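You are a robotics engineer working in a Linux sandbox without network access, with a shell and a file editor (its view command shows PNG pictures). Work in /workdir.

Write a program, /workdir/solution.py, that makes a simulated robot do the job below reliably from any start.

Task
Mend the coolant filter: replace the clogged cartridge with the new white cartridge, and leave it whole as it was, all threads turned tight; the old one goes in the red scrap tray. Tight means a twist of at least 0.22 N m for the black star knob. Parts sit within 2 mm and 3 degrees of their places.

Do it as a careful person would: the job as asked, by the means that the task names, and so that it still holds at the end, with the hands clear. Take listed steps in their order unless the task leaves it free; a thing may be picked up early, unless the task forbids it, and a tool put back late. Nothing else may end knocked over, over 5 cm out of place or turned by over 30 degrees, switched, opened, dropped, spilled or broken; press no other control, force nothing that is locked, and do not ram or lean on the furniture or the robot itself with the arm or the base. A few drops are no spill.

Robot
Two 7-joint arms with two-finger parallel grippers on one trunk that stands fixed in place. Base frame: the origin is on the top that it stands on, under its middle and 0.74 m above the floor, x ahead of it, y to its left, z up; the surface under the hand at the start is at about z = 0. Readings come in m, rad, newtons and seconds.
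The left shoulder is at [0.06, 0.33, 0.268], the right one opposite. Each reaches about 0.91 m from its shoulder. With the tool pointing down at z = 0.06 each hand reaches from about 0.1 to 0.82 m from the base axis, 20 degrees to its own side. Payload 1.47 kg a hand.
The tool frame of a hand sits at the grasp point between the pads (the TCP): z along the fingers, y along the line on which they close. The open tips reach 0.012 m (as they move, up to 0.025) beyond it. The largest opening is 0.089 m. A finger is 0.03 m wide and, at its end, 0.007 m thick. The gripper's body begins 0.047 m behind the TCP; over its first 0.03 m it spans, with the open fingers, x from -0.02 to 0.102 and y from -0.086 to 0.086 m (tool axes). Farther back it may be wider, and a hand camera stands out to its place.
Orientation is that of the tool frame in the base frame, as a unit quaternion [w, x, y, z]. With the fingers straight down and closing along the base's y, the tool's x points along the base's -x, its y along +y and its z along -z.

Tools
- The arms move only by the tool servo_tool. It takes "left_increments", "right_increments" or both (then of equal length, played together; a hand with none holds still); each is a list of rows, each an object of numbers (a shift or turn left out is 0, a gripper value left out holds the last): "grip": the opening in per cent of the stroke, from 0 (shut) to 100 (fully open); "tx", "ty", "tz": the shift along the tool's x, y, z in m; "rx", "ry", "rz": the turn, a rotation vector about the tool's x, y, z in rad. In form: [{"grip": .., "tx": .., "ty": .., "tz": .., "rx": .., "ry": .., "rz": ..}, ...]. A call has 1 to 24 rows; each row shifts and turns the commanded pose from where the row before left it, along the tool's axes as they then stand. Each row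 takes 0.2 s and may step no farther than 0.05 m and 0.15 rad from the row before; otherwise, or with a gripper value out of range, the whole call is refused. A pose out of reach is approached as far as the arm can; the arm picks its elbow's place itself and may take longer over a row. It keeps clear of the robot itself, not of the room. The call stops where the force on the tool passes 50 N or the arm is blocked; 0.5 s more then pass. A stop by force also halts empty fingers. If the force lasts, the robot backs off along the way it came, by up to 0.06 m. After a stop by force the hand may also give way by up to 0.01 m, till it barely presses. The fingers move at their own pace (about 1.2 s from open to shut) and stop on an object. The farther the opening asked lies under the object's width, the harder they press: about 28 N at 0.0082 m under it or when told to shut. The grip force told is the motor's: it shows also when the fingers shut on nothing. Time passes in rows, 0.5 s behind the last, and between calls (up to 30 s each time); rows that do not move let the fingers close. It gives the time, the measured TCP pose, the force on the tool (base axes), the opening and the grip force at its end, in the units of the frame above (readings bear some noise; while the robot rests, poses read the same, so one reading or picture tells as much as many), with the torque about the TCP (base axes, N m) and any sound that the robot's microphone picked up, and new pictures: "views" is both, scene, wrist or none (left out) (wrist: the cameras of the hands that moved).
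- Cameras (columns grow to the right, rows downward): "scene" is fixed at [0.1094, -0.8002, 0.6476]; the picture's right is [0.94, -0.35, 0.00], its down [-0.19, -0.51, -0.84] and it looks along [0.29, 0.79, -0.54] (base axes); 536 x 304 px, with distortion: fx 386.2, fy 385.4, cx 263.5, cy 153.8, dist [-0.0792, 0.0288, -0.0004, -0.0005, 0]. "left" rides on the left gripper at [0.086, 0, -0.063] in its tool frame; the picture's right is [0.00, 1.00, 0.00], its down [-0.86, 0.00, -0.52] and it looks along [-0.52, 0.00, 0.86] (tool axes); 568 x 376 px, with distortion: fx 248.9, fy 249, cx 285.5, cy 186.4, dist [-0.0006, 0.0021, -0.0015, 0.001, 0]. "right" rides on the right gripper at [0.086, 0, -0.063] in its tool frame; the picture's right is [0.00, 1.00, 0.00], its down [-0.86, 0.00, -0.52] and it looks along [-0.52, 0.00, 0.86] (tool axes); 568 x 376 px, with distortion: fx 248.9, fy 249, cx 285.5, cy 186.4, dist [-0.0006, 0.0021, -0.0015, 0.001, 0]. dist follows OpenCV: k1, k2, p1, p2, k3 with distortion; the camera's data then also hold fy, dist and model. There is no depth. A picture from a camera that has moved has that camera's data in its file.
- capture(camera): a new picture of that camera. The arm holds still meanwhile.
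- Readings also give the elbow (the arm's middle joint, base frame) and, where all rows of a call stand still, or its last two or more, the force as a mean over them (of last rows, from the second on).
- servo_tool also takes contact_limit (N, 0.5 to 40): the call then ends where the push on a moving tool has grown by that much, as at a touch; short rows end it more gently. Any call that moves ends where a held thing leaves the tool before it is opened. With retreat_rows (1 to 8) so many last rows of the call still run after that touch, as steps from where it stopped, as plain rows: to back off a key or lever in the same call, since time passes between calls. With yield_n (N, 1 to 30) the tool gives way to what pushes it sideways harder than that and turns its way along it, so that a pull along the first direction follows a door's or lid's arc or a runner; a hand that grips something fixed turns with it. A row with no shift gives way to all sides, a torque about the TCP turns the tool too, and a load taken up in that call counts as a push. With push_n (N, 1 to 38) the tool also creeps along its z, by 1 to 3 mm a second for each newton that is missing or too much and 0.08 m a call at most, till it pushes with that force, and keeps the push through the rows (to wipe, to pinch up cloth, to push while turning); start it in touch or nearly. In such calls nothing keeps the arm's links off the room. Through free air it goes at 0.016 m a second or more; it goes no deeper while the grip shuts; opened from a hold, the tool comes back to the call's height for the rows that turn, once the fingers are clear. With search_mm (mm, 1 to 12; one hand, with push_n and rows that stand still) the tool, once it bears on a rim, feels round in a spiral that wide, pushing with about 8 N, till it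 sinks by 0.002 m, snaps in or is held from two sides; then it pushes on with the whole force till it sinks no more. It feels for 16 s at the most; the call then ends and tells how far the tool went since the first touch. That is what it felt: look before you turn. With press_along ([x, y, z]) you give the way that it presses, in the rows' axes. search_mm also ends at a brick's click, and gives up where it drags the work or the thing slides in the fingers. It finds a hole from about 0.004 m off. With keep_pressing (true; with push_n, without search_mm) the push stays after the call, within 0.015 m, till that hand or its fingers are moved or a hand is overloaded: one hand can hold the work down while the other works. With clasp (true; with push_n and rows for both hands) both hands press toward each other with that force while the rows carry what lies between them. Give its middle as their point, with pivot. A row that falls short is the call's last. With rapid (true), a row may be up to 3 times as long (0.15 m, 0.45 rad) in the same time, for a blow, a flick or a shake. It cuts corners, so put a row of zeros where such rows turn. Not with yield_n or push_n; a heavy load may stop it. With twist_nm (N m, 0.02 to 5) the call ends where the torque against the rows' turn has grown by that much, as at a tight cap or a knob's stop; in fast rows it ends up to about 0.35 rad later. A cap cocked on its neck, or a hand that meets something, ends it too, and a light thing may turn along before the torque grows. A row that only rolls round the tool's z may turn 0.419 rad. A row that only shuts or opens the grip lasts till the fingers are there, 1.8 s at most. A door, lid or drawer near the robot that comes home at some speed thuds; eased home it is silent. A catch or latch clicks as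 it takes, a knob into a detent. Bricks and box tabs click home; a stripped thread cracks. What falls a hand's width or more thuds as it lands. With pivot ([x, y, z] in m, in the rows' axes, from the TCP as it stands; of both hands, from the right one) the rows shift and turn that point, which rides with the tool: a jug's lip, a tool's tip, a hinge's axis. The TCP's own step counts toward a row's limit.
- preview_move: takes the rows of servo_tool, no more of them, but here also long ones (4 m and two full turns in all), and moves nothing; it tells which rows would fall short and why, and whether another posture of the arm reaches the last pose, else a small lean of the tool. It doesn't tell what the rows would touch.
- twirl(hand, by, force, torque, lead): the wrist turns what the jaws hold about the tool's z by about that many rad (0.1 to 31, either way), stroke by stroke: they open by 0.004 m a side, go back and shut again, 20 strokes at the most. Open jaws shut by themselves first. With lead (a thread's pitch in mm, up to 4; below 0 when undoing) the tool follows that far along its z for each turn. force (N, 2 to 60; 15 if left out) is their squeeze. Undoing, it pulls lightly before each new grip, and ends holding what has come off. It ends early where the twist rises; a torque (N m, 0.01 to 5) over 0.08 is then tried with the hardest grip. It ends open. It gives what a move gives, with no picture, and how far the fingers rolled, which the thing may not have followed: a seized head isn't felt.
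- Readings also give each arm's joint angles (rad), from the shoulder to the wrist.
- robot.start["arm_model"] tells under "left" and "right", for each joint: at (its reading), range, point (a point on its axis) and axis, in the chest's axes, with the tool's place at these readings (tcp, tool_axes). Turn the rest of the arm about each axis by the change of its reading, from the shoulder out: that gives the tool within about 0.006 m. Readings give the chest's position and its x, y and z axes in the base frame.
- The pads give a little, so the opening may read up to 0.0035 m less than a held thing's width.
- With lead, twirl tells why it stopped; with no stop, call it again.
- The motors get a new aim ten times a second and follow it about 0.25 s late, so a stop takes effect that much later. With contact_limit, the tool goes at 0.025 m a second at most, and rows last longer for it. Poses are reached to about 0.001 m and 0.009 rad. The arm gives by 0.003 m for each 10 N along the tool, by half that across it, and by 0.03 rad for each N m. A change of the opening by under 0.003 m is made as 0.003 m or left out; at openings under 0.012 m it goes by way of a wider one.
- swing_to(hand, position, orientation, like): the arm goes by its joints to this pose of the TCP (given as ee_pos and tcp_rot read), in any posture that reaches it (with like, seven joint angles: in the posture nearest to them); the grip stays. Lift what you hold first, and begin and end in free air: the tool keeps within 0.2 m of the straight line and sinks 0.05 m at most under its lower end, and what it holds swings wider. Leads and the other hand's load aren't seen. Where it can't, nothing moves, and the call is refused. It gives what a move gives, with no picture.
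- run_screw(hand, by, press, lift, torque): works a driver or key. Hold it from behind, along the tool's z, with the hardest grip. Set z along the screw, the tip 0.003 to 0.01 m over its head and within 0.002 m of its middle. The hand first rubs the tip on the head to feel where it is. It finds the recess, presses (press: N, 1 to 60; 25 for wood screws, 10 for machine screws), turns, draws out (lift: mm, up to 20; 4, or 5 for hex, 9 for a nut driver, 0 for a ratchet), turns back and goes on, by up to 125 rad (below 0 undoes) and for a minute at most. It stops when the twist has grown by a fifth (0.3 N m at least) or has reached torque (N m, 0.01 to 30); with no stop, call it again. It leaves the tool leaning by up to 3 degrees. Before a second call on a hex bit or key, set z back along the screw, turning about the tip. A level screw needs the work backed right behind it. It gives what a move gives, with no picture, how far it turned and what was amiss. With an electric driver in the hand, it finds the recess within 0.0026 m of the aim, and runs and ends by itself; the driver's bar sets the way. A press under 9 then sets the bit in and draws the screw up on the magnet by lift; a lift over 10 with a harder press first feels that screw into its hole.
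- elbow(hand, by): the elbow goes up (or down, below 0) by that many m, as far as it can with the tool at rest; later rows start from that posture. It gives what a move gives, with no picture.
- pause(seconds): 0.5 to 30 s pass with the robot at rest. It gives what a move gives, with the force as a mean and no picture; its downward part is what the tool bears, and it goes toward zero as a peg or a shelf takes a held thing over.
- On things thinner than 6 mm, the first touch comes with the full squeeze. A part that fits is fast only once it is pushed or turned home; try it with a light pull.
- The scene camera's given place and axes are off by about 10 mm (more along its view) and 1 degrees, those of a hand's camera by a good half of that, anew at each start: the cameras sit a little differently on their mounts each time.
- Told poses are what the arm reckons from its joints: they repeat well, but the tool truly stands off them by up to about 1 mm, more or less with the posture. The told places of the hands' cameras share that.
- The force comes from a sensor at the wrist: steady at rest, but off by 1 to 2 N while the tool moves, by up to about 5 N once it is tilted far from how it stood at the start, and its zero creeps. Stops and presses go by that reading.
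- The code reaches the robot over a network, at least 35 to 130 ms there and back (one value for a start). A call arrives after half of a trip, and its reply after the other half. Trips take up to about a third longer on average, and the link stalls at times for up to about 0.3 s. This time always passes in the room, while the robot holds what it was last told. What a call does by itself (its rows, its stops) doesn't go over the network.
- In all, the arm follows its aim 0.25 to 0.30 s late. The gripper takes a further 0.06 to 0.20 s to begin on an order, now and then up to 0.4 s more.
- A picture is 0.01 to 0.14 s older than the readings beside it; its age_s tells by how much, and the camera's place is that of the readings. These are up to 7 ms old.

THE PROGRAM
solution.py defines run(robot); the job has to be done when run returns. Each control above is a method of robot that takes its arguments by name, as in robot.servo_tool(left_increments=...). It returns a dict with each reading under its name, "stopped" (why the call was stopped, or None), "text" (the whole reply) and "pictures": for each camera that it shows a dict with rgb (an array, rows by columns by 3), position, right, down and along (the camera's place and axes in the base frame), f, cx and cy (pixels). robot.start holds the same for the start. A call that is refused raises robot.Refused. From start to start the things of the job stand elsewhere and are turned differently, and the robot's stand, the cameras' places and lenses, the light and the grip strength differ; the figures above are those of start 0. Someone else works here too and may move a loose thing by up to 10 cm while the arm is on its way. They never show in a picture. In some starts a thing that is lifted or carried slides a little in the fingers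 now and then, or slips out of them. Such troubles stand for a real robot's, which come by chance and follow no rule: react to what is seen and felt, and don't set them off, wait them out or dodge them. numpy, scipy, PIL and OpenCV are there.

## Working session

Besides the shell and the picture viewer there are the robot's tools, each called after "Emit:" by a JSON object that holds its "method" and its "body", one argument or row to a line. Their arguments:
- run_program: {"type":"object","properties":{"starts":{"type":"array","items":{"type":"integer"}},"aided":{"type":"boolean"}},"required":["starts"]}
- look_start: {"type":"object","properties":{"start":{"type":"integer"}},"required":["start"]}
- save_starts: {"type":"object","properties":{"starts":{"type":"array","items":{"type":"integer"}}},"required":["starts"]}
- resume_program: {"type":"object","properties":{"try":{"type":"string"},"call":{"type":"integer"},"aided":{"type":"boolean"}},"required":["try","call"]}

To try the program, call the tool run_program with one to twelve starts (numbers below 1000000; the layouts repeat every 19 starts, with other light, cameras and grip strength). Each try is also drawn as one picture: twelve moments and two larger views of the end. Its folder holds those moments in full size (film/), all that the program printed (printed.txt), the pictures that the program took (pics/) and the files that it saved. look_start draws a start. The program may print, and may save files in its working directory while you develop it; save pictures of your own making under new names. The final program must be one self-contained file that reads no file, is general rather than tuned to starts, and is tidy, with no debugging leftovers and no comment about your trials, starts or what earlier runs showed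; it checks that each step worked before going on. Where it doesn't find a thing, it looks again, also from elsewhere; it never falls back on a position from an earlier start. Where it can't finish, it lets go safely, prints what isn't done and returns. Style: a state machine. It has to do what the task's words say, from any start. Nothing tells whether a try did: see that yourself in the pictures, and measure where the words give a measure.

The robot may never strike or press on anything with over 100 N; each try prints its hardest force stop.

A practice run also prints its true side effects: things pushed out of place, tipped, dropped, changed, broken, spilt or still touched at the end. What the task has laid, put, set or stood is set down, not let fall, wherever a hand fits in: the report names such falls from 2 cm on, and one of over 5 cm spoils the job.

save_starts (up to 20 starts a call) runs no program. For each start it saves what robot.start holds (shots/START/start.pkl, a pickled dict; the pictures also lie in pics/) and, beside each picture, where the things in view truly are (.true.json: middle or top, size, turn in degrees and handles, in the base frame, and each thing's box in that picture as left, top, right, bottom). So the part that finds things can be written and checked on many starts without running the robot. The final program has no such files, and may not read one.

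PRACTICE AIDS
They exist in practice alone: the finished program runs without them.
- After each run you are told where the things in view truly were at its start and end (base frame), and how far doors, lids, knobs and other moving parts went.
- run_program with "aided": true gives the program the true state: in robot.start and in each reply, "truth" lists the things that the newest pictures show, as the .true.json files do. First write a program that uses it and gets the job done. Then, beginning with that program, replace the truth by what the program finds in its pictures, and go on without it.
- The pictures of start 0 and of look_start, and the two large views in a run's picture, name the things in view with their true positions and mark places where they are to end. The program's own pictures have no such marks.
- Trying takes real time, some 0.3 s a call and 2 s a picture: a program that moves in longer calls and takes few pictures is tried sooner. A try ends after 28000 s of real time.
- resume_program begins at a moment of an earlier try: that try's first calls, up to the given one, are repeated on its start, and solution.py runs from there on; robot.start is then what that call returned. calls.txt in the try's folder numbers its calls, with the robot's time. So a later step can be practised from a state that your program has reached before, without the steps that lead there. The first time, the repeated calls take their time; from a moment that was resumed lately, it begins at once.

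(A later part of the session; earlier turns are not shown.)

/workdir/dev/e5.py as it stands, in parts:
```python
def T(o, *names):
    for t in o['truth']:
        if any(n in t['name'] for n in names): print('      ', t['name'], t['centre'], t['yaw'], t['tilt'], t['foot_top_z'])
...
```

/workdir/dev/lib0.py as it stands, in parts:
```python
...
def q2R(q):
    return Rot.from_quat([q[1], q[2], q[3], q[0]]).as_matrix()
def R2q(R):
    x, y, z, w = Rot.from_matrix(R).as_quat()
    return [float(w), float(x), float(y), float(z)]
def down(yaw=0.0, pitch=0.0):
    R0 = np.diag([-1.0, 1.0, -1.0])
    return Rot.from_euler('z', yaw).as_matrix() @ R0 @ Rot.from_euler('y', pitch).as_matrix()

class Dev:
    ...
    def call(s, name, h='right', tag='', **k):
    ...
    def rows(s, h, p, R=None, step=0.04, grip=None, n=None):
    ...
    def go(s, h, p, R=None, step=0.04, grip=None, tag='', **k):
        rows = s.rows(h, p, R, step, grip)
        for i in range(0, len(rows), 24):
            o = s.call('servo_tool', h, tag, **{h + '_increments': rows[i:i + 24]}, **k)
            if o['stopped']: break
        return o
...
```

View /tmp/a.png

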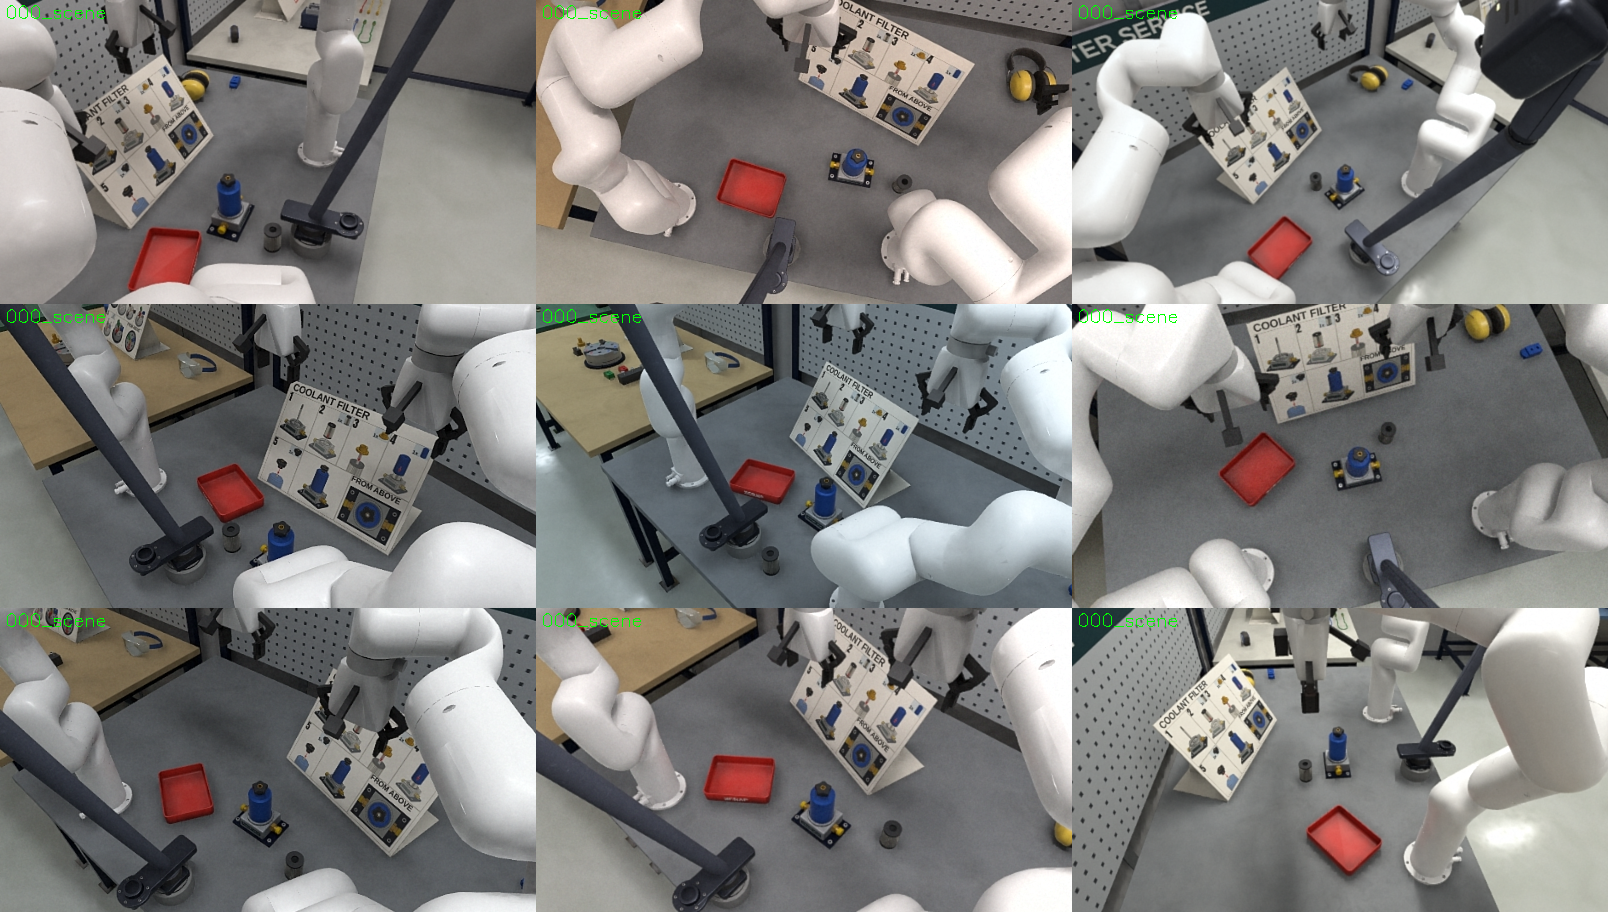

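```bash
cd /workdir; cat > dev/ov.py <<'EOF'
import pickle, cv2, numpy as np
def proj(pic,P):
    P=np.atleast_2d(P)-pic['position']
    x=P@pic['right']/(P@pic['along']); y=P@pic['down']/(P@pic['along'])
    k1,k2,p1,p2,k3=pic['dist']; r=x*x+y*y; g=1+k1*r+k2*r*r+k3*r**3
    return np.c_[pic['f']*(x*g+2*p1*x*y+p2*(r+2*x*x))+pic['cx'], pic['fy']*(y*g+p1*(r+2*y*y)+2*p2*x*y)+pic['cy']]
ims=[]
for i in [1,10,11,16,8,18]:
    pic=pickle.load(open(f'shots/{i}/start.pkl','rb'))['pictures']['scene']
    S=3
    im=cv2.resize(pic['rgb'][:,:,::-1],None,fx=S,fy=S,interpolation=cv2.INTER_CUBIC)
    def line(P,c=(0,255,0)):
        cv2.polylines(im,[np.int32((proj(pic,P)+.5)*S)],False,c,1)
    a=np.linspace(0,2*np.pi,40)
    for z in (0,0.04): line(np.c_[0.05*np.cos(a),0.05*np.sin(a),0*a+z])
    for z in (0.09,0.115): line(np.array([[.045,.028,z],[.045,-.028,z],[-.12,-.028,z],[-.12,.028,z],[.045,.028,z]]),(0,255,255))
    line(np.array([[-0.03,0,0.115],[-0.03-0.15*t,0,0.115+0.7*t]] if 0 else [[-0.03-0.12*t,0,0.115+0.7*t] for t in np.linspace(0,1,10)]),(0,0,255))
    line(np.c_[0.06+0.063*np.cos(a),-0.33+0.063*np.sin(a),0*a])
    c=np.int32((proj(pic,[0,0,0.15])[0])*S)
    im=np.pad(im,((400,400),(400,400),(0,0)))
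    ims.append(im[c[1]+400-330:c[1]+400+270,c[0]+400-280:c[0]+400+280])
cv2.imwrite('/tmp/a.png',np.vstack([np.hstack(ims[:3]),np.hstack(ims[3:])]))
EOF
python3 dev/ov.py
cd dev; cat > e6.py <<'EOF'
def run(robot):
    d = Dev(robot)
    d.go('left', [0.3, 0.35, 0.35], down())
    d.go('right', [0.2, -0.1, 0.25], down())
    h='right'
    print(robot.preview_move(right_increments=d.rows(h,[0.13,-0.182,0.068],down(0),n=2))['text'])
    for P in [(-0.002,-0.11),(0.025,-0.19),(0.084,0.04),(0.118,-0.021),(0.13,-0.182),(0.152,-0.206),(0.166,-0.195)]:
        for yaw in (-180,-135,-90,-45,0,45,90,135):
            R=down(np.radians(yaw))
            r1=d.rows(h,[P[0],P[1],0.25],R,n=1)
            o=robot.preview_move(right_increments=r1+[dict(tz=0.182)])
            print(P,yaw,{k:v for k,v in o.items() if k not in('text','pictures','truth')})
EOF
cat lib0.py e6.py > ../solution.py
```

```text
(no output)
```

View /tmp/a.png

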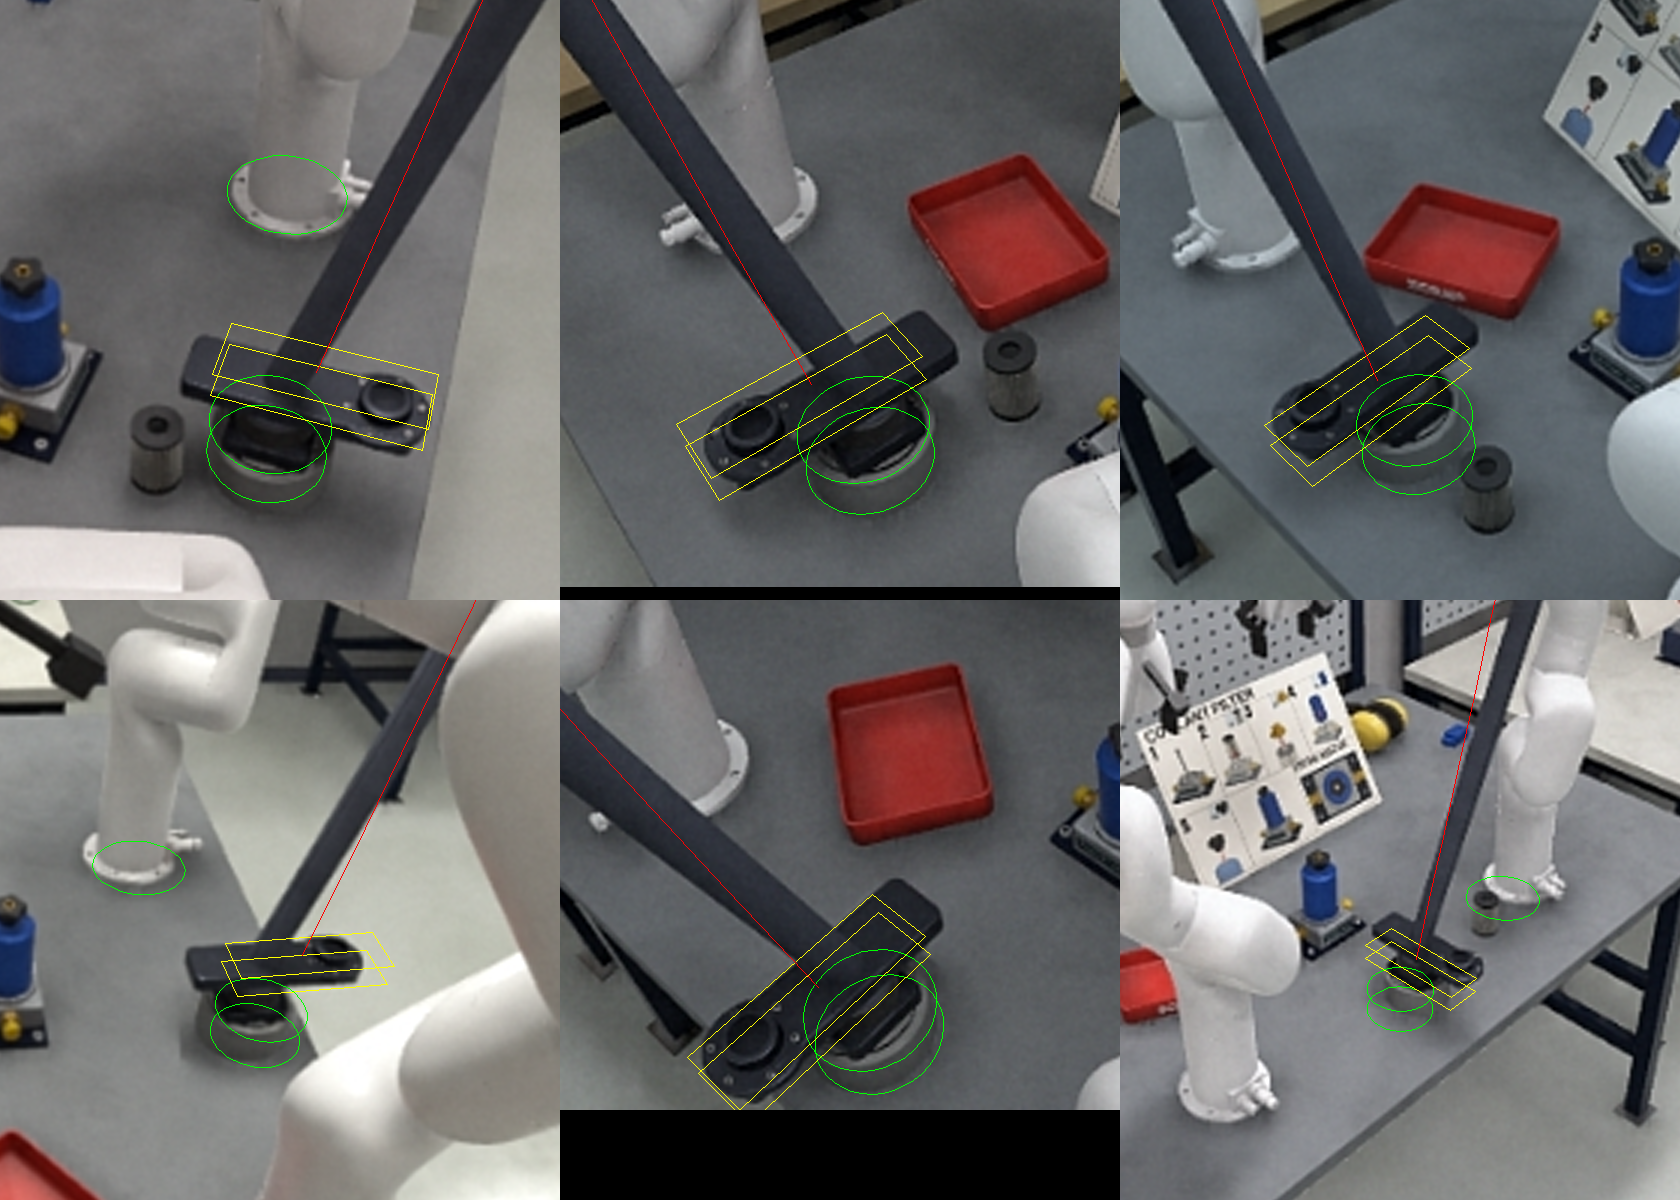

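Emit:
{"method": "run_program", "body": {
  "starts": [11],
  "aided": true
}}

```text
start 11: the program ran to its end; ended at 7 s after 59 calls; force stops 0; side effects: none; picture: runs/007_start11/film.png
truly, at the start (base frame, m): white cartridge middle [-0.002, -0.11, 0.032], turned -120.0 degrees; blue filter housing middle [0.21, -0.1, 0.087], turned -90.0 degrees; black star knob middle [0.21, -0.1, 0.143], turned -90.0 degrees; scrap top [0.19, 0.131, 0.004], turned -67.0 degrees; leaflet middle [0.467, 0.021, 0.133], turned -104.0 degrees
truly, at the end (base frame, m): white cartridge middle [-0.002, -0.11, 0.032], turned -120.0 degrees; blue filter housing middle [0.21, -0.1, 0.087], turned -90.0 degrees; black star knob middle [0.21, -0.1, 0.143], turned -90.0 degrees; scrap top [0.19, 0.131, 0.004], turned -67.0 degrees; leaflet middle [0.467, 0.021, 0.133], turned -104.0 degrees; red scrap tray middle [0.19, 0.131, 0.018], turned -67.0 degrees
(row 2: joint 2, 4 at its end (1 is at the shoulder); short by 0.009 m and 0.0 rad; another posture of the arm reaches the last pose)'}
(0.152, -0.206) -90 {'stopped': None, 'right hand would fall short': 'row 2 (row 2: joint 2, 4 at its end (1 is at the shoulder); short by 0.009 m and 0.0 rad; another posture of the arm reaches the last pose)'}
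(0.152, -0.206) -45 {'stopped': None, 'right hand would fall short': "row 2 (row 2: the arm would meet the robot's body; short by 0.055 m and 0.0 rad; another posture of the arm reaches the last pose)"}
(0.152, -0.206) 0 {'stopped': None, 'right hand would fall short': 'row 2 (row 2: joint 2, 4 at its end (1 is at the shoulder); short by 0.009 m and 0.0 rad; another posture of the arm reaches the last pose)'}
(0.152, -0.206) 45 {'stopped': None, 'right hand would fall short': "row 2 (row 2: the arm would meet the robot's body; short by 0.179 m and 0.0 rad; no clear posture reaches the last pose from here; it does with the tool turned by [-0.262, 0.0, 0.0] rad about the base axes)"}
(0.152, -0.206) 90 {'stopped': None, 'right hand would fall short': 'row 2 (row 2: joint 2, 4 at its end (1 is at the shoulder); short by 0.009 m and 0.0 rad; another posture of the arm reaches the last pose)'}
(0.152, -0.206) 135 {'stopped': None, 'right hand would fall short': "row 2 (row 2: the arm would meet the robot's body; short by 0.158 m and 0.0 rad; another posture of the arm reaches the last pose)"}
(0.166, -0.195) -180 {'stopped': None, 'right hand would fall short': 'row 1, 2 (row 1: joint 1, 2, 7 at its end (1 is at the shoulder); short by 0.017 m and 0.576 rad; another posture of the arm reaches the last pose)'}
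(0.166, -0.195) -135 {'stopped': None, 'every row is in reach': ''}
(0.166, -0.195) -90 {'stopped': None, 'every row is in reach': ''}
(0.166, -0.195) -45 {'stopped': None, 'every row is in reach': ''}
(0.166, -0.195) 0 {'stopped': None, 'every row is in reach': ''}
(0.166, -0.195) 45 {'stopped': None, 'right hand would fall short': "row 2 (row 2: the arm would meet the robot's body; short by 0.156 m and 0.0 rad; no clear posture reaches the last pose from here; it does with the tool turned by [-0.192, -0.192, 0.0] rad about the base axes)"}
(0.166, -0.195) 90 {'stopped': None, 'every row is in reach': ''}
(0.166, -0.195) 135 {'stopped': None, 'right hand would fall short': 'row 2 (row 2: joint 2, 7 at its end (1 is at the shoulder); short by 0.157 m and 0.0 rad; another posture of the arm reaches the last pose)'}
```

```bash
cd /workdir; sed "s/{'stopped': None, //; s/right hand would fall short//; s/(1 is at the shoulder)//; s/another posture of the arm reaches the last pose/OTHER/; s/no clear posture reaches the last pose from here/NONE/; s/ rad about the base axes//" runs/007_start11/printed.txt | cut -c1-190 | head -46
```

```text
1 servo_tool  t 2.5 p [0.2999 0.3499 0.3495] yaw 0.1 z [ 0.    -0.002] F [0.1, 0.0, 0.0] T [0.01, 0.01, 0.0] w 0.0889 0.1 j7 -2.834 stop False
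2 servo_tool  t 4.9 p [ 0.1995 -0.1002  0.25  ] yaw 0.2 z [ 0.004 -0.002] F [0.1, 0.1, 0.2] T [-0.02, 0.02, 0.0] w 0.0889 0.0 j7 -1.874 stop False
every row is in reach
(-0.002, -0.11) -180 '': 'row 1, 2 (row 1: joint 1, 7 at its end ; short by 0.033 m and 0.524 rad; OTHER)'}
(-0.002, -0.11) -135 'every row is in reach': ''}
(-0.002, -0.11) -90 '': "row 2 (row 2: the arm would meet the robot's body; short by 0.073 m and 0.0 rad; NONE; it does with the tool turned by [0.262, 0.0, 0.0])"}
(-0.002, -0.11) -45 'every row is in reach': ''}
(-0.002, -0.11) 0 'every row is in reach': ''}
(-0.002, -0.11) 45 'every row is in reach': ''}
(-0.002, -0.11) 90 'every row is in reach': ''}
(-0.002, -0.11) 135 'every row is in reach': ''}
(0.025, -0.19) -180 '': 'row 1, 2 (row 1: joint 1, 7 at its end ; short by 0.024 m and 0.401 rad; NONE; it does with the tool turned by [0.0, -0.262, 0.0])'}
(0.025, -0.19) -135 '': 'row 2 (row 2: joint 2, 4 at its end ; short by 0.024 m and 0.0 rad; OTHER)'}
(0.025, -0.19) -90 '': 'row 2 (row 2: joint 2, 4 at its end ; short by 0.024 m and 0.0 rad; OTHER)'}
(0.025, -0.19) -45 '': 'row 2 (row 2: joint 2, 4 at its end ; short by 0.024 m and 0.0 rad; OTHER)'}
(0.025, -0.19) 0 '': "row 2 (row 2: the arm would meet the robot's body; short by 0.145 m and 0.0 rad; NONE; it does with the tool turned by [-0.262, 0.0, 0.0])"}
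(0.025, -0.19) 45 '': 'row 2 (row 2: joint 2, 4 at its end ; short by 0.024 m and 0.0 rad; OTHER)'}
(0.025, -0.19) 90 '': "row 2 (row 2: the arm would meet the robot's body; short by 0.176 m and 0.0 rad; NONE; it does with the tool turned by [0.0, -0.524, 0.0])"}
(0.025, -0.19) 135 '': "row 2 (row 2: the arm would meet the robot's body; short by 0.161 m and 0.0 rad; OTHER)"}
(0.084, 0.04) -180 '': 'row 1, 2 (row 1: joint 1, 7 at its end ; short by 0.049 m and 0.838 rad; OTHER)'}
(0.084, 0.04) -135 'every row is in reach': ''}
(0.084, 0.04) -90 'every row is in reach': ''}
(0.084, 0.04) -45 'every row is in reach': ''}
(0.084, 0.04) 0 'every row is in reach': ''}
(0.084, 0.04) 45 'every row is in reach': ''}
(0.084, 0.04) 90 'every row is in reach': ''}
(0.084, 0.04) 135 '': 'row 1, 2 (row 1: joint 1, 7 at its end ; short by 0.009 m and 0.105 rad; OTHER)'}
(0.118, -0.021) -180 '': 'row 1, 2 (row 1: joint 1, 7 at its end ; short by 0.028 m and 0.785 rad; OTHER)'}
(0.118, -0.021) -135 'every row is in reach': ''}
(0.118, -0.021) -90 'every row is in reach': ''}
(0.118, -0.021) -45 'every row is in reach': ''}
(0.118, -0.021) 0 'every row is in reach': ''}
(0.118, -0.021) 45 'every row is in reach': ''}
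(0.118, -0.021) 90 'every row is in reach': ''}
(0.118, -0.021) 135 '': 'row 2 (row 2: joint 1, 2, 7 at its end ; short by 0.042 m and 0.0 rad; OTHER)'}
(0.13, -0.182) -180 '': 'row 1, 2 (row 1: joint 1, 7 at its end ; short by 0.017 m and 0.541 rad; OTHER)'}
(0.13, -0.182) -135 'every row is in reach': ''}
(0.13, -0.182) -90 'every row is in reach': ''}
(0.13, -0.182) -45 'every row is in reach': ''}
(0.13, -0.182) 0 'every row is in reach': ''}
(0.13, -0.182) 45 '': "row 2 (row 2: the arm would meet the robot's body; short by 0.065 m and 0.0 rad; OTHER)"}
(0.13, -0.182) 90 '': "row 2 (row 2: the arm would meet the robot's body; short by 0.134 m and 0.0 rad; OTHER)"}
(0.13, -0.182) 135 '': 'row 2 (row 2: joint 2, 7 at its end ; short by 0.119 m and 0.0 rad; OTHER)'}
(0.152, -0.206) -180 '': 'row 1, 2 (row 1: joint 1, 2, 7 at its end ; short by 0.018 m and 0.541 rad; OTHER)'}
(0.152, -0.206) -135 '': 'row 2 (row 2: joint 2, 4 at its end ; short by 0.009 m and 0.0 rad; OTHER)'}
(0.152, -0.206) -90 '': 'row 2 (row 2: joint 2, 4 at its end ; short by 0.009 m and 0.0 rad; OTHER)'}
```

```bash
cd /workdir; cat > /tmp/c.py <<'EOF'
import pickle, numpy as np
from scipy.spatial.transform import Rotation as Rot
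np.set_printoptions(precision=3,suppress=True,linewidth=200)
for i in range(19):
    s=pickle.load(open(f'shots/{i}/start.pkl','rb'))
    q=s['right_tcp_rot']; R=Rot.from_quat(q[1:]+q[:1]).as_matrix(); p=np.array(s['right_ee_pos'])
    c=s['pictures']['right']
    al=R.T@c['along']
    print(i,p,np.array(s['left_ee_pos']),'cam',R.T@(c['position']-p),'tilt %.1f'%np.degrees(np.arctan2(-al[0],al[2])),al[1].round(3),c['f'],c['rgb'].shape[:2],c['dist'][:2],c['model'],np.array(s['right_joint angles']).round(1), s['chest position'])
EOF
python3 /tmp/c.py
```

```text
0 [ 0.323 -0.222  0.373] [0.374 0.115 0.366] cam [ 0.085  0.002 -0.063] tilt 31.1 0.0 248.9 (376, 568) [-0.001  0.002] radial [ 1.1 -0.7 -0.4  2.2 -0.3  1.7 -2.4] [0.0001, -0.0001, 0.2679]
1 [ 0.456 -0.081  0.378] [0.376 0.271 0.356] cam [ 0.088 -0.002 -0.063] tilt 31.1 -0.0 248.9 (376, 568) [-0.001  0.002] radial [ 0.5 -0.   0.1  1.6  0.   1.5 -2.6] [0.0, 0.0003, 0.268]
2 [ 0.345 -0.185  0.339] [0.383 0.082 0.344] cam [ 0.086 -0.002 -0.062] tilt 31.2 -0.002 248.9 (376, 568) [-0.001  0.002] radial [ 1.1 -0.6 -0.4  2.2 -0.2  1.5 -2.4] [0.0001, -0.0, 0.268]
3 [ 0.332 -0.207  0.422] [0.389 0.048 0.31 ] cam [ 0.087 -0.001 -0.063] tilt 31.2 -0.001 248.9 (376, 568) [-0.001  0.002] radial [ 1.2 -0.6 -0.4  2.  -0.3  1.8 -2.4] [0.0001, -0.0, 0.2679]
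4 [ 0.375 -0.521  0.407] [ 0.391 -0.012  0.423] cam [ 0.084  0.001 -0.063] tilt 31.2 0.002 248.9 (376, 568) [-0.001  0.002] radial [-1.1 -0.4  0.4  1.9  0.1  1.6  2.4] [0.0001, -0.0001, 0.2681]
5 [ 0.337 -0.318  0.409] [0.392 0.003 0.394] cam [ 0.088 -0.    -0.063] tilt 31.1 -0.001 248.9 (376, 568) [-0.001  0.002] radial [ 1.3 -0.9 -0.6  2.  -0.5  1.9 -2.4] [0.0, 0.0001, 0.268]
6 [ 0.356 -0.164  0.431] [0.38  0.093 0.329] cam [ 0.088  0.001 -0.062] tilt 31.3 0.001 248.9 (376, 568) [-0.001  0.002] radial [ 1.2 -0.5 -0.5  1.8 -0.2  1.7 -2.4] [0.0002, 0.0, 0.268]
7 [ 0.366 -0.534  0.386] [0.392 0.004 0.408] cam [ 0.089  0.    -0.063] tilt 31.1 -0.0 248.9 (376, 568) [-0.001  0.002] radial [-1.  -0.4  0.3  1.9  0.1  1.6  2.4] [0.0002, 0.0, 0.2679]
8 [ 0.321 -0.225  0.363] [0.38  0.094 0.411] cam [ 0.088  0.001 -0.063] tilt 31.2 -0.0 248.9 (376, 568) [-0.001  0.002] radial [ 1.1 -0.8 -0.4  2.2 -0.3  1.6 -2.4] [-0.0001, 0.0001, 0.2681]
9 [ 0.55  -0.33   0.358] [0.356 0.164 0.405] cam [ 0.087  0.001 -0.063] tilt 31.1 0.001 248.9 (376, 568) [-0.001  0.002] radial [ 1.9 -0.6 -1.4  1.6 -0.6  1.7 -2.7] [-0.0001, 0.0001, 0.2681]
10 [ 0.374 -0.272  0.345] [0.318 0.042 0.385] cam [ 0.086  0.002 -0.062] tilt 31.2 0.0 248.9 (376, 568) [-0.001  0.002] radial [ 1.3 -0.8 -0.7  2.2 -0.5  1.6 -2.4] [0.0, 0.0001, 0.268]
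11 [ 0.35  -0.303  0.377] [0.391 0.023 0.435] cam [ 0.086 -0.001 -0.063] tilt 31.2 0.0 248.9 (376, 568) [-0.001  0.002] radial [ 1.3 -0.9 -0.6  2.1 -0.5  1.8 -2.4] [-0.0, 0.0001, 0.268]
12 [ 0.376 -0.112  0.392] [0.319 0.226 0.396] cam [ 0.086  0.001 -0.063] tilt 31.1 0.0 248.9 (376, 568) [-0.001  0.002] radial [ 0.9 -0.3 -0.3  1.9 -0.1  1.6 -2.5] [-0.0002, -0.0002, 0.268]
13 [ 0.319 -0.335  0.4  ] [ 0.387 -0.059  0.334] cam [ 0.087 -0.002 -0.063] tilt 31.1 -0.001 248.9 (376, 568) [-0.001  0.002] radial [ 1.3 -1.  -0.6  2.1 -0.5  1.9 -2.4] [0.0001, -0.0002, 0.2681]
14 [ 0.336 -0.201  0.38 ] [0.382 0.086 0.418] cam [ 0.086 -0.001 -0.063] tilt 31.0 0.0 248.9 (376, 568) [-0.001  0.002] radial [ 1.1 -0.7 -0.4  2.1 -0.3  1.6 -2.4] [-0.0001, 0.0001, 0.268]
15 [ 0.318 -0.23   0.428] [0.378 0.104 0.439] cam [ 0.085 -0.001 -0.063] tilt 31.1 0.0 248.9 (376, 568) [-0.001  0.002] radial [ 1.1 -0.7 -0.4  2.  -0.3  1.8 -2.4] [0.0, -0.0001, 0.268]
16 [ 0.375 -0.115  0.406] [0.348 0.178 0.433] cam [ 0.088 -0.001 -0.063] tilt 31.1 0.001 248.9 (376, 568) [-0.001  0.002] radial [ 1.  -0.3 -0.3  1.8 -0.1  1.6 -2.5] [0.0, 0.0001, 0.2681]
17 [ 0.357 -0.161  0.342] [0.417 0.2   0.362] cam [ 0.088  0.    -0.062] tilt 31.3 0.0 248.9 (376, 568) [-0.001  0.002] radial [ 1.  -0.5 -0.4  2.2 -0.2  1.5 -2.4] [0.0002, 0.0001, 0.268]
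18 [ 0.379 -0.1    0.434] [0.33  0.211 0.408] cam [ 0.084 -0.001 -0.062] tilt 31.2 0.001 248.9 (376, 568) [-0.001  0.002] radial [ 0.8 -0.2 -0.2  1.7 -0.   1.7 -2.5] [0.0, -0.0001, 0.268]
```

```bash
cd /workdir/dev; cat > e7.py <<'EOF'
def run(robot):
    h='right'
    last=[robot.start]
    def S(tag,rows,**k):
        o=robot.servo_tool(right_increments=rows,**k); last[0]=o
        R=q2R(o['right_tcp_rot'])
        print('%-14s'%tag,o['t'],(np.array(o['right_ee_pos'])*1000).round(1),(Rot.from_matrix(R@down(0).T).as_rotvec()*1000).round(0),o['right_joint angles'])
        return o
    d = Dev(robot)
    d.go('left', [0.3, 0.45, 0.35], down(0.8))
    o=d.call('swing_to',hand=h,position=[0.26,-0.05,0.3],orientation=R2q(down(0)),like=[0.95,-0.5,0,2.2,0,1.5,-2.2])
    print(o['right_joint angles'])
    for i in range(3): S('zero',[dict(tx=0.0)])
    for i in range(2): S('zero4',[dict(tx=0.0)]*4)
    for i in range(6): S('tx-.3',[dict(tx=-0.0003)])
    for i in range(6): S('tx+.3',[dict(tx=0.0003)])
    for i in range(6): S('tz 2',[dict(tz=0.002)])
    for i in range(6): S('tz 20',[dict(tz=0.02*(-1)**i)])
    for i in range(6): S('ty 100',[dict(ty=0.025*(-1)**i)]*4)
    for i in range(6): S('ty 100+0',[dict(ty=0.025*(-1)**i)]*4+[dict(tx=0.0)]*4)
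    for i in range(3):
        o=robot.pause(seconds=1); print(o['right_ee_pos'],o['right_tcp_rot'])
        c=robot.capture(camera=h)['pictures'][h]
        R=q2R(o['right_tcp_rot']); print(R.T@(c['position']-o['right_ee_pos']),c['position'],c['along'])
EOF
cat lib0.py e7.py > ../solution.py
```

```text
(no output)
```

Emit:
{"method": "run_program", "body": {
  "starts": [4],
  "aided": true
}}

```text
start 4: the program ran to its end; ended at 65 s after 49 calls; force stops 0; side effects: none; picture: runs/008_start4/film.png
truly, at the start (base frame, m): white cartridge middle [0.22, -0.274, 0.032], turned -176.0 degrees; blue filter housing middle [0.26, -0.15, 0.087], turned -90.0 degrees; black star knob middle [0.26, -0.15, 0.143], turned -90.0 degrees; scrap top [0.306, 0.047, 0.004], turned -122.0 degrees; leaflet middle [0.549, -0.055, 0.133], turned -97.0 degrees; red scrap tray middle [0.306, 0.047, 0.018], turned -122.0 degrees
truly, at the end (base frame, m): white cartridge middle [0.22, -0.274, 0.032], turned -176.0 degrees; blue filter housing middle [0.26, -0.15, 0.087], turned -90.0 degrees; black star knob middle [0.26, -0.15, 0.143], turned -90.0 degrees; scrap top [0.306, 0.047, 0.004], turned -122.0 degrees; red scrap tray middle [0.306, 0.047, 0.018], turned -122.0 degrees; leaflet middle [0.549, -0.055, 0.133], turned -97.0 degrees
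 2           30.5 [260.3 -50.1 290.2] [0. 2. 4.] [0.995, -0.459, -0.038, 2.3, -0.016, 1.3, -2.178]
tz 2           31.4 [260.1 -50.2 288. ] [0. 2. 4.] [0.995, -0.459, -0.038, 2.306, -0.016, 1.295, -2.178]
tz 20          32.2 [260.  -49.8 267.8] [0. 2. 4.] [0.995, -0.45, -0.038, 2.358, -0.016, 1.237, -2.178]
tz 20          33.1 [260.2 -50.  288.6] [2. 0. 4.] [0.993, -0.459, -0.037, 2.306, -0.016, 1.295, -2.18]
tz 20          34.0 [259.5 -50.  268.1] [0. 2. 4.] [0.993, -0.452, -0.035, 2.358, -0.016, 1.237, -2.178]
tz 20          34.9 [259.9 -50.4 287.8] [0. 2. 4.] [0.993, -0.459, -0.035, 2.307, -0.016, 1.293, -2.18]
tz 20          35.8 [260.2 -49.6 268. ] [0. 2. 4.] [0.991, -0.45, -0.035, 2.356, -0.016, 1.237, -2.18]
tz 20          36.6 [260.1 -49.7 288.3] [2. 0. 4.] [0.991, -0.459, -0.033, 2.304, -0.014, 1.293, -2.18]
ty 100         38.1 [259.6  50.5 287.6] [-2.  2.  4.] [1.03, -0.162, 0.052, 2.044, 0.009, 1.262, -2.066]
ty 100         39.6 [259.8 -50.4 287.8] [2. 2. 4.] [1.014, -0.461, -0.054, 2.309, -0.023, 1.293, -2.173]
ty 100         41.2 [260.   50.5 287.9] [0. 2. 4.] [1.054, -0.164, 0.03, 2.046, 0.005, 1.262, -2.063]
ty 100         42.7 [259.9 -50.4 287.8] [2. 2. 4.] [0.997, -0.461, -0.04, 2.309, -0.016, 1.293, -2.18]
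ty 100         44.4 [259.8  50.2 288.1] [0. 2. 4.] [1.037, -0.164, 0.045, 2.046, 0.009, 1.262, -2.065]
ty 100         45.9 [259.7 -50.4 287.4] [2. 2. 4.] [0.983, -0.461, -0.028, 2.311, -0.01, 1.292, -2.183]
ty 100+0       48.2 [259.8  50.4 287.9] [0. 2. 4.] [1.021, -0.164, 0.061, 2.047, 0.012, 1.26, -2.068]
ty 100+0       50.4 [259.9 -49.8 287.9] [0. 2. 4.] [1.009, -0.459, -0.047, 2.306, -0.021, 1.293, -2.173]
ty 100+0       52.7 [259.9  50.1 288.3] [0. 2. 4.] [1.049, -0.164, 0.035, 2.046, 0.007, 1.262, -2.065]
ty 100+0       55.0 [260.2 -49.6 288.3] [0. 2. 4.] [0.993, -0.457, -0.035, 2.304, -0.016, 1.295, -2.18]
ty 100+0       57.2 [260.4  50.3 288.2] [0. 2. 4.] [1.031, -0.164, 0.051, 2.046, 0.01, 1.262, -2.066]
ty 100+0       59.5 [259.9 -49.7 287.9] [0. 2. 4.] [1.009, -0.459, -0.049, 2.306, -0.021, 1.293, -2.173]
[0.2599, -0.0497, 0.2879] [-0.001, -0.002, 1.0, 0.0]
[ 0.08452056  0.00133784 -0.06253108] [ 0.1755 -0.0487  0.3506] [ 0.5166  0.003  -0.8562]
[0.2599, -0.0497, 0.2879] [-0.001, -0.002, 1.0, 0.0]
[ 0.08462055  0.00133824 -0.06253088] [ 0.1754 -0.0487  0.3506] [ 0.5165  0.003  -0.8562]
[0.2599, -0.0497, 0.2879] [-0.001, -0.002, 1.0, 0.0]
[ 0.08452056  0.00133784 -0.06253108] [ 0.1755 -0.0487  0.3506] [ 0.5165  0.003  -0.8562]
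```

```bash
cd /workdir; cat runs/008_start4/printed.txt | cut -c1-150 | head -28
```

```text
1 servo_tool  t 3.8 p [0.3008 0.4486 0.35  ] yaw 45.9 z [-0.0016  0.0037] F [0.2, -0.1, -0.2] T [0.01, 0.02, 0.0] w 0.0887 0.1 j7 -2.416 stop False
2 swing_to  t 9.9 p [ 0.2595 -0.0495  0.2999] yaw 0.2 z [0. 0.] F [0.2, -0.1, -0.1] T [0.01, 0.01, 0.0] w 0.0887 0.0 j7 -2.178 stop False
[0.997, -0.459, -0.037, 2.272, -0.016, 1.328, -2.178]
zero           10.8 [259.7 -49.5 300. ] [0. 2. 4.] [0.997, -0.459, -0.037, 2.272, -0.016, 1.328, -2.178]
zero           11.6 [259.6 -49.5 300. ] [0. 2. 4.] [0.997, -0.459, -0.037, 2.272, -0.016, 1.328, -2.178]
zero           12.6 [259.7 -49.5 300. ] [0. 2. 4.] [0.997, -0.459, -0.037, 2.272, -0.016, 1.328, -2.178]
zero4          14.0 [259.7 -49.5 300. ] [0. 2. 4.] [0.997, -0.459, -0.037, 2.272, -0.016, 1.328, -2.178]
zero4          15.5 [259.7 -49.5 300. ] [0. 2. 4.] [0.997, -0.459, -0.037, 2.272, -0.016, 1.328, -2.178]
tx-.3          16.4 [259.7 -49.5 300. ] [0. 2. 4.] [0.997, -0.459, -0.037, 2.272, -0.016, 1.328, -2.178]
tx-.3          17.3 [261.  -50.1 300.1] [0. 2. 4.] [0.995, -0.459, -0.04, 2.272, -0.017, 1.328, -2.18]
tx-.3          18.1 [260.9 -50.1 300. ] [0. 2. 4.] [0.995, -0.459, -0.04, 2.272, -0.017, 1.328, -2.18]
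tx-.3          19.0 [260.9 -50.1 300.1] [0. 2. 4.] [0.995, -0.459, -0.04, 2.272, -0.017, 1.328, -2.18]
tx-.3          19.9 [260.9 -50.1 300.1] [0. 2. 4.] [0.995, -0.459, -0.04, 2.272, -0.017, 1.328, -2.18]
tx-.3          20.8 [261.9 -50.1 299.9] [0. 2. 4.] [0.995, -0.456, -0.04, 2.269, -0.017, 1.328, -2.182]
tx+.3          21.7 [261.8 -50.1 299.8] [0. 2. 4.] [0.995, -0.456, -0.04, 2.271, -0.017, 1.328, -2.182]
tx+.3          22.5 [260.7 -50.3 299.8] [0. 2. 4.] [0.995, -0.459, -0.038, 2.272, -0.017, 1.328, -2.18]
tx+.3          23.4 [260.9 -50.3 299.8] [0. 2. 4.] [0.995, -0.459, -0.04, 2.272, -0.017, 1.328, -2.18]
tx+.3          24.3 [260.8 -50.3 299.8] [0. 2. 4.] [0.995, -0.459, -0.04, 2.272, -0.017, 1.328, -2.18]
tx+.3          25.2 [260.9 -50.3 299.8] [0. 2. 4.] [0.995, -0.459, -0.04, 2.272, -0.017, 1.328, -2.18]
tx+.3          26.1 [259.9 -50.4 299.8] [0. 2. 4.] [0.997, -0.461, -0.038, 2.274, -0.016, 1.328, -2.178]
tz 2           27.0 [260.1 -49.9 297.6] [0. 2. 4.] [0.997, -0.459, -0.038, 2.279, -0.016, 1.323, -2.178]
tz 2           27.8 [260.1 -50.  295.6] [0. 2. 4.] [0.997, -0.459, -0.038, 2.285, -0.016, 1.316, -2.178]
tz 2           28.7 [260.1 -50.2 294.7] [0. 2. 4.] [0.997, -0.459, -0.038, 2.288, -0.016, 1.312, -2.178]
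tz 2           29.6 [260.2 -50.2 292.2] [0. 2. 4.] [0.997, -0.459, -0.038, 2.293, -0.016, 1.307, -2.178]
tz 2           30.5 [260.3 -50.1 290.2] [0. 2. 4.] [0.995, -0.459, -0.038, 2.3, -0.016, 1.3, -2.178]
tz 2           31.4 [260.1 -50.2 288. ] [0. 2. 4.] [0.995, -0.459, -0.038, 2.306, -0.016, 1.295, -2.178]
tz 20          32.2 [260.  -49.8 267.8] [0. 2. 4.] [0.995, -0.45, -0.038, 2.358, -0.016, 1.237, -2.178]
tz 20          33.1 [260.2 -50.  288.6] [2. 0. 4.] [0.993, -0.459, -0.037, 2.306, -0.016, 1.295, -2.18]
```

```bash
cd /workdir; cat > /tmp/c.py <<'EOF'
import pickle, numpy as np, glob
from scipy.spatial.transform import Rotation as Rot
np.set_printoptions(precision=4,suppress=True,linewidth=200)
for f in sorted(glob.glob('runs/002*/a[0-7].pkl'))+sorted(glob.glob('runs/005*/b[0-7].pkl'))+sorted(glob.glob('runs/006*/c[0-7].pkl')):
    r=pickle.load(open(f,'rb')); s=r['state']; c=r['pic']
    q=s['right_tcp_rot']; R=Rot.from_quat(q[1:]+q[:1]).as_matrix(); p=np.array(s['right_ee_pos'])
    print(f[5:],p,R.T@(c['position']-p),c['position']-p-R@[0.086,0,-0.063],R.T@c['along'],R.T@c['right'])
EOF
python3 /tmp/c.py
```

```text
002_start2/a0.pkl [ 0.2602 -0.0499  0.3293] [ 0.0856 -0.0021 -0.0627] [ 0.0004 -0.0021 -0.0003] [-0.518  -0.0005  0.8554] [-0.0015  1.     -0.0004]
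002_start2/a1.pkl [ 0.2597 -0.0504  0.2403] [ 0.0856 -0.0021 -0.0624] [ 0.0004 -0.0021 -0.0006] [-0.5175 -0.0018  0.8557] [-0.0002  1.      0.0019]
002_start2/a2.pkl [ 0.2601 -0.0496  0.1901] [ 0.0855 -0.0019 -0.0626] [ 0.0005 -0.0019 -0.0004] [-0.5179  0.0001  0.8555] [-0.0004  1.     -0.0005]
002_start2/a3.pkl [ 0.2603 -0.0494  0.1899] [ 0.0877 -0.0004 -0.0623] [ 0.0003 -0.0017 -0.0007] [-0.5157 -0.003   0.8567] [-0.0022  1.      0.0022]
002_start2/a4.pkl [ 0.2594 -0.0505  0.1897] [ 0.0858 -0.0017 -0.0625] [ 0.0002 -0.0017 -0.0005] [-0.5181  0.0006  0.8553] [ 0.0006  1.     -0.0002]
002_start2/a5.pkl [ 0.2606 -0.0499  0.1458] [ 0.0858 -0.0021 -0.0628] [ 0.0002 -0.0021 -0.0002] [-0.5174 -0.0009  0.8557] [-0.0015  1.      0.0001]
002_start2/a6.pkl [ 0.2605 -0.05    0.1458] [ 0.0859 -0.0019 -0.0626] [ 0.0001 -0.0019 -0.0004] [-0.5187 -0.0021  0.855 ] [-0.0015  1.      0.0016]
002_start2/a7.pkl [ 0.2617 -0.0501  0.1554] [ 0.0866 -0.0017 -0.0627] [ 0.0004 -0.0018 -0.0003] [-0.5176 -0.0028  0.8557] [-0.0021  1.      0.0019]
005_start2/b0.pkl [0.2451 0.2467 0.2306] [ 0.086  -0.002  -0.0626] [-0.     -0.002  -0.0004] [-0.5173  0.001   0.8558] [ 0.0007  1.     -0.0008]
005_start2/b1.pkl [0.2451 0.2467 0.0725] [ 0.0859 -0.002  -0.0624] [ 0.0002 -0.002  -0.0006] [-0.5167 -0.0018  0.8562] [-0.0018  1.      0.0011]
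005_start2/b2.pkl [0.2452 0.2449 0.2104] [ 0.0854 -0.0016 -0.0631] [ 0.0006 -0.0016  0.0001] [-0.5179 -0.0011  0.8555] [-0.0025  1.     -0.0001]
005_start2/b3.pkl [ 0.2596 -0.0489  0.2091] [ 0.0851 -0.0016 -0.0629] [ 0.0009 -0.0016 -0.0001] [-0.5187 -0.0049  0.8549] [-0.0028  1.      0.004 ]
005_start2/b4.pkl [ 0.2605 -0.0511  0.1504] [ 0.0856 -0.0017 -0.0629] [ 0.0004 -0.0017 -0.0001] [-0.5184 -0.0008  0.855 ] [-0.0018  1.     -0.0003]
005_start2/b5.pkl [ 0.2599 -0.307   0.2102] [ 0.0856 -0.0016 -0.0627] [ 0.0004 -0.0016 -0.0003] [-0.5172 -0.0035  0.8558] [-0.0027  1.      0.0025]
005_start2/b6.pkl [ 0.2592 -0.3065  0.1104] [ 0.0855 -0.0019 -0.0625] [ 0.0005 -0.0019 -0.0005] [-0.5193 -0.0016  0.8545] [-0.0016  1.      0.0009]
006_start2/c0.pkl [ 0.2603 -0.0503  0.1655] [ 0.0881 -0.0009 -0.0622] [ 0.0005 -0.0022 -0.0008] [-0.5175 -0.0009  0.8556] [-0.0008  1.      0.0006]
006_start2/c1.pkl [ 0.2604 -0.05    0.162 ] [ 0.0867 -0.0017 -0.0628] [ 0.0002 -0.0018 -0.0003] [-0.5159 -0.0021  0.8566] [-0.0002  1.      0.0022]
006_start2/c2.pkl [ 0.2601 -0.0502  0.1623] [ 0.0854  0.0017 -0.0626] [ 0.0006 -0.0017 -0.0004] [-0.5171  0.0017  0.856 ] [-0.0004  1.0001 -0.0023]
```

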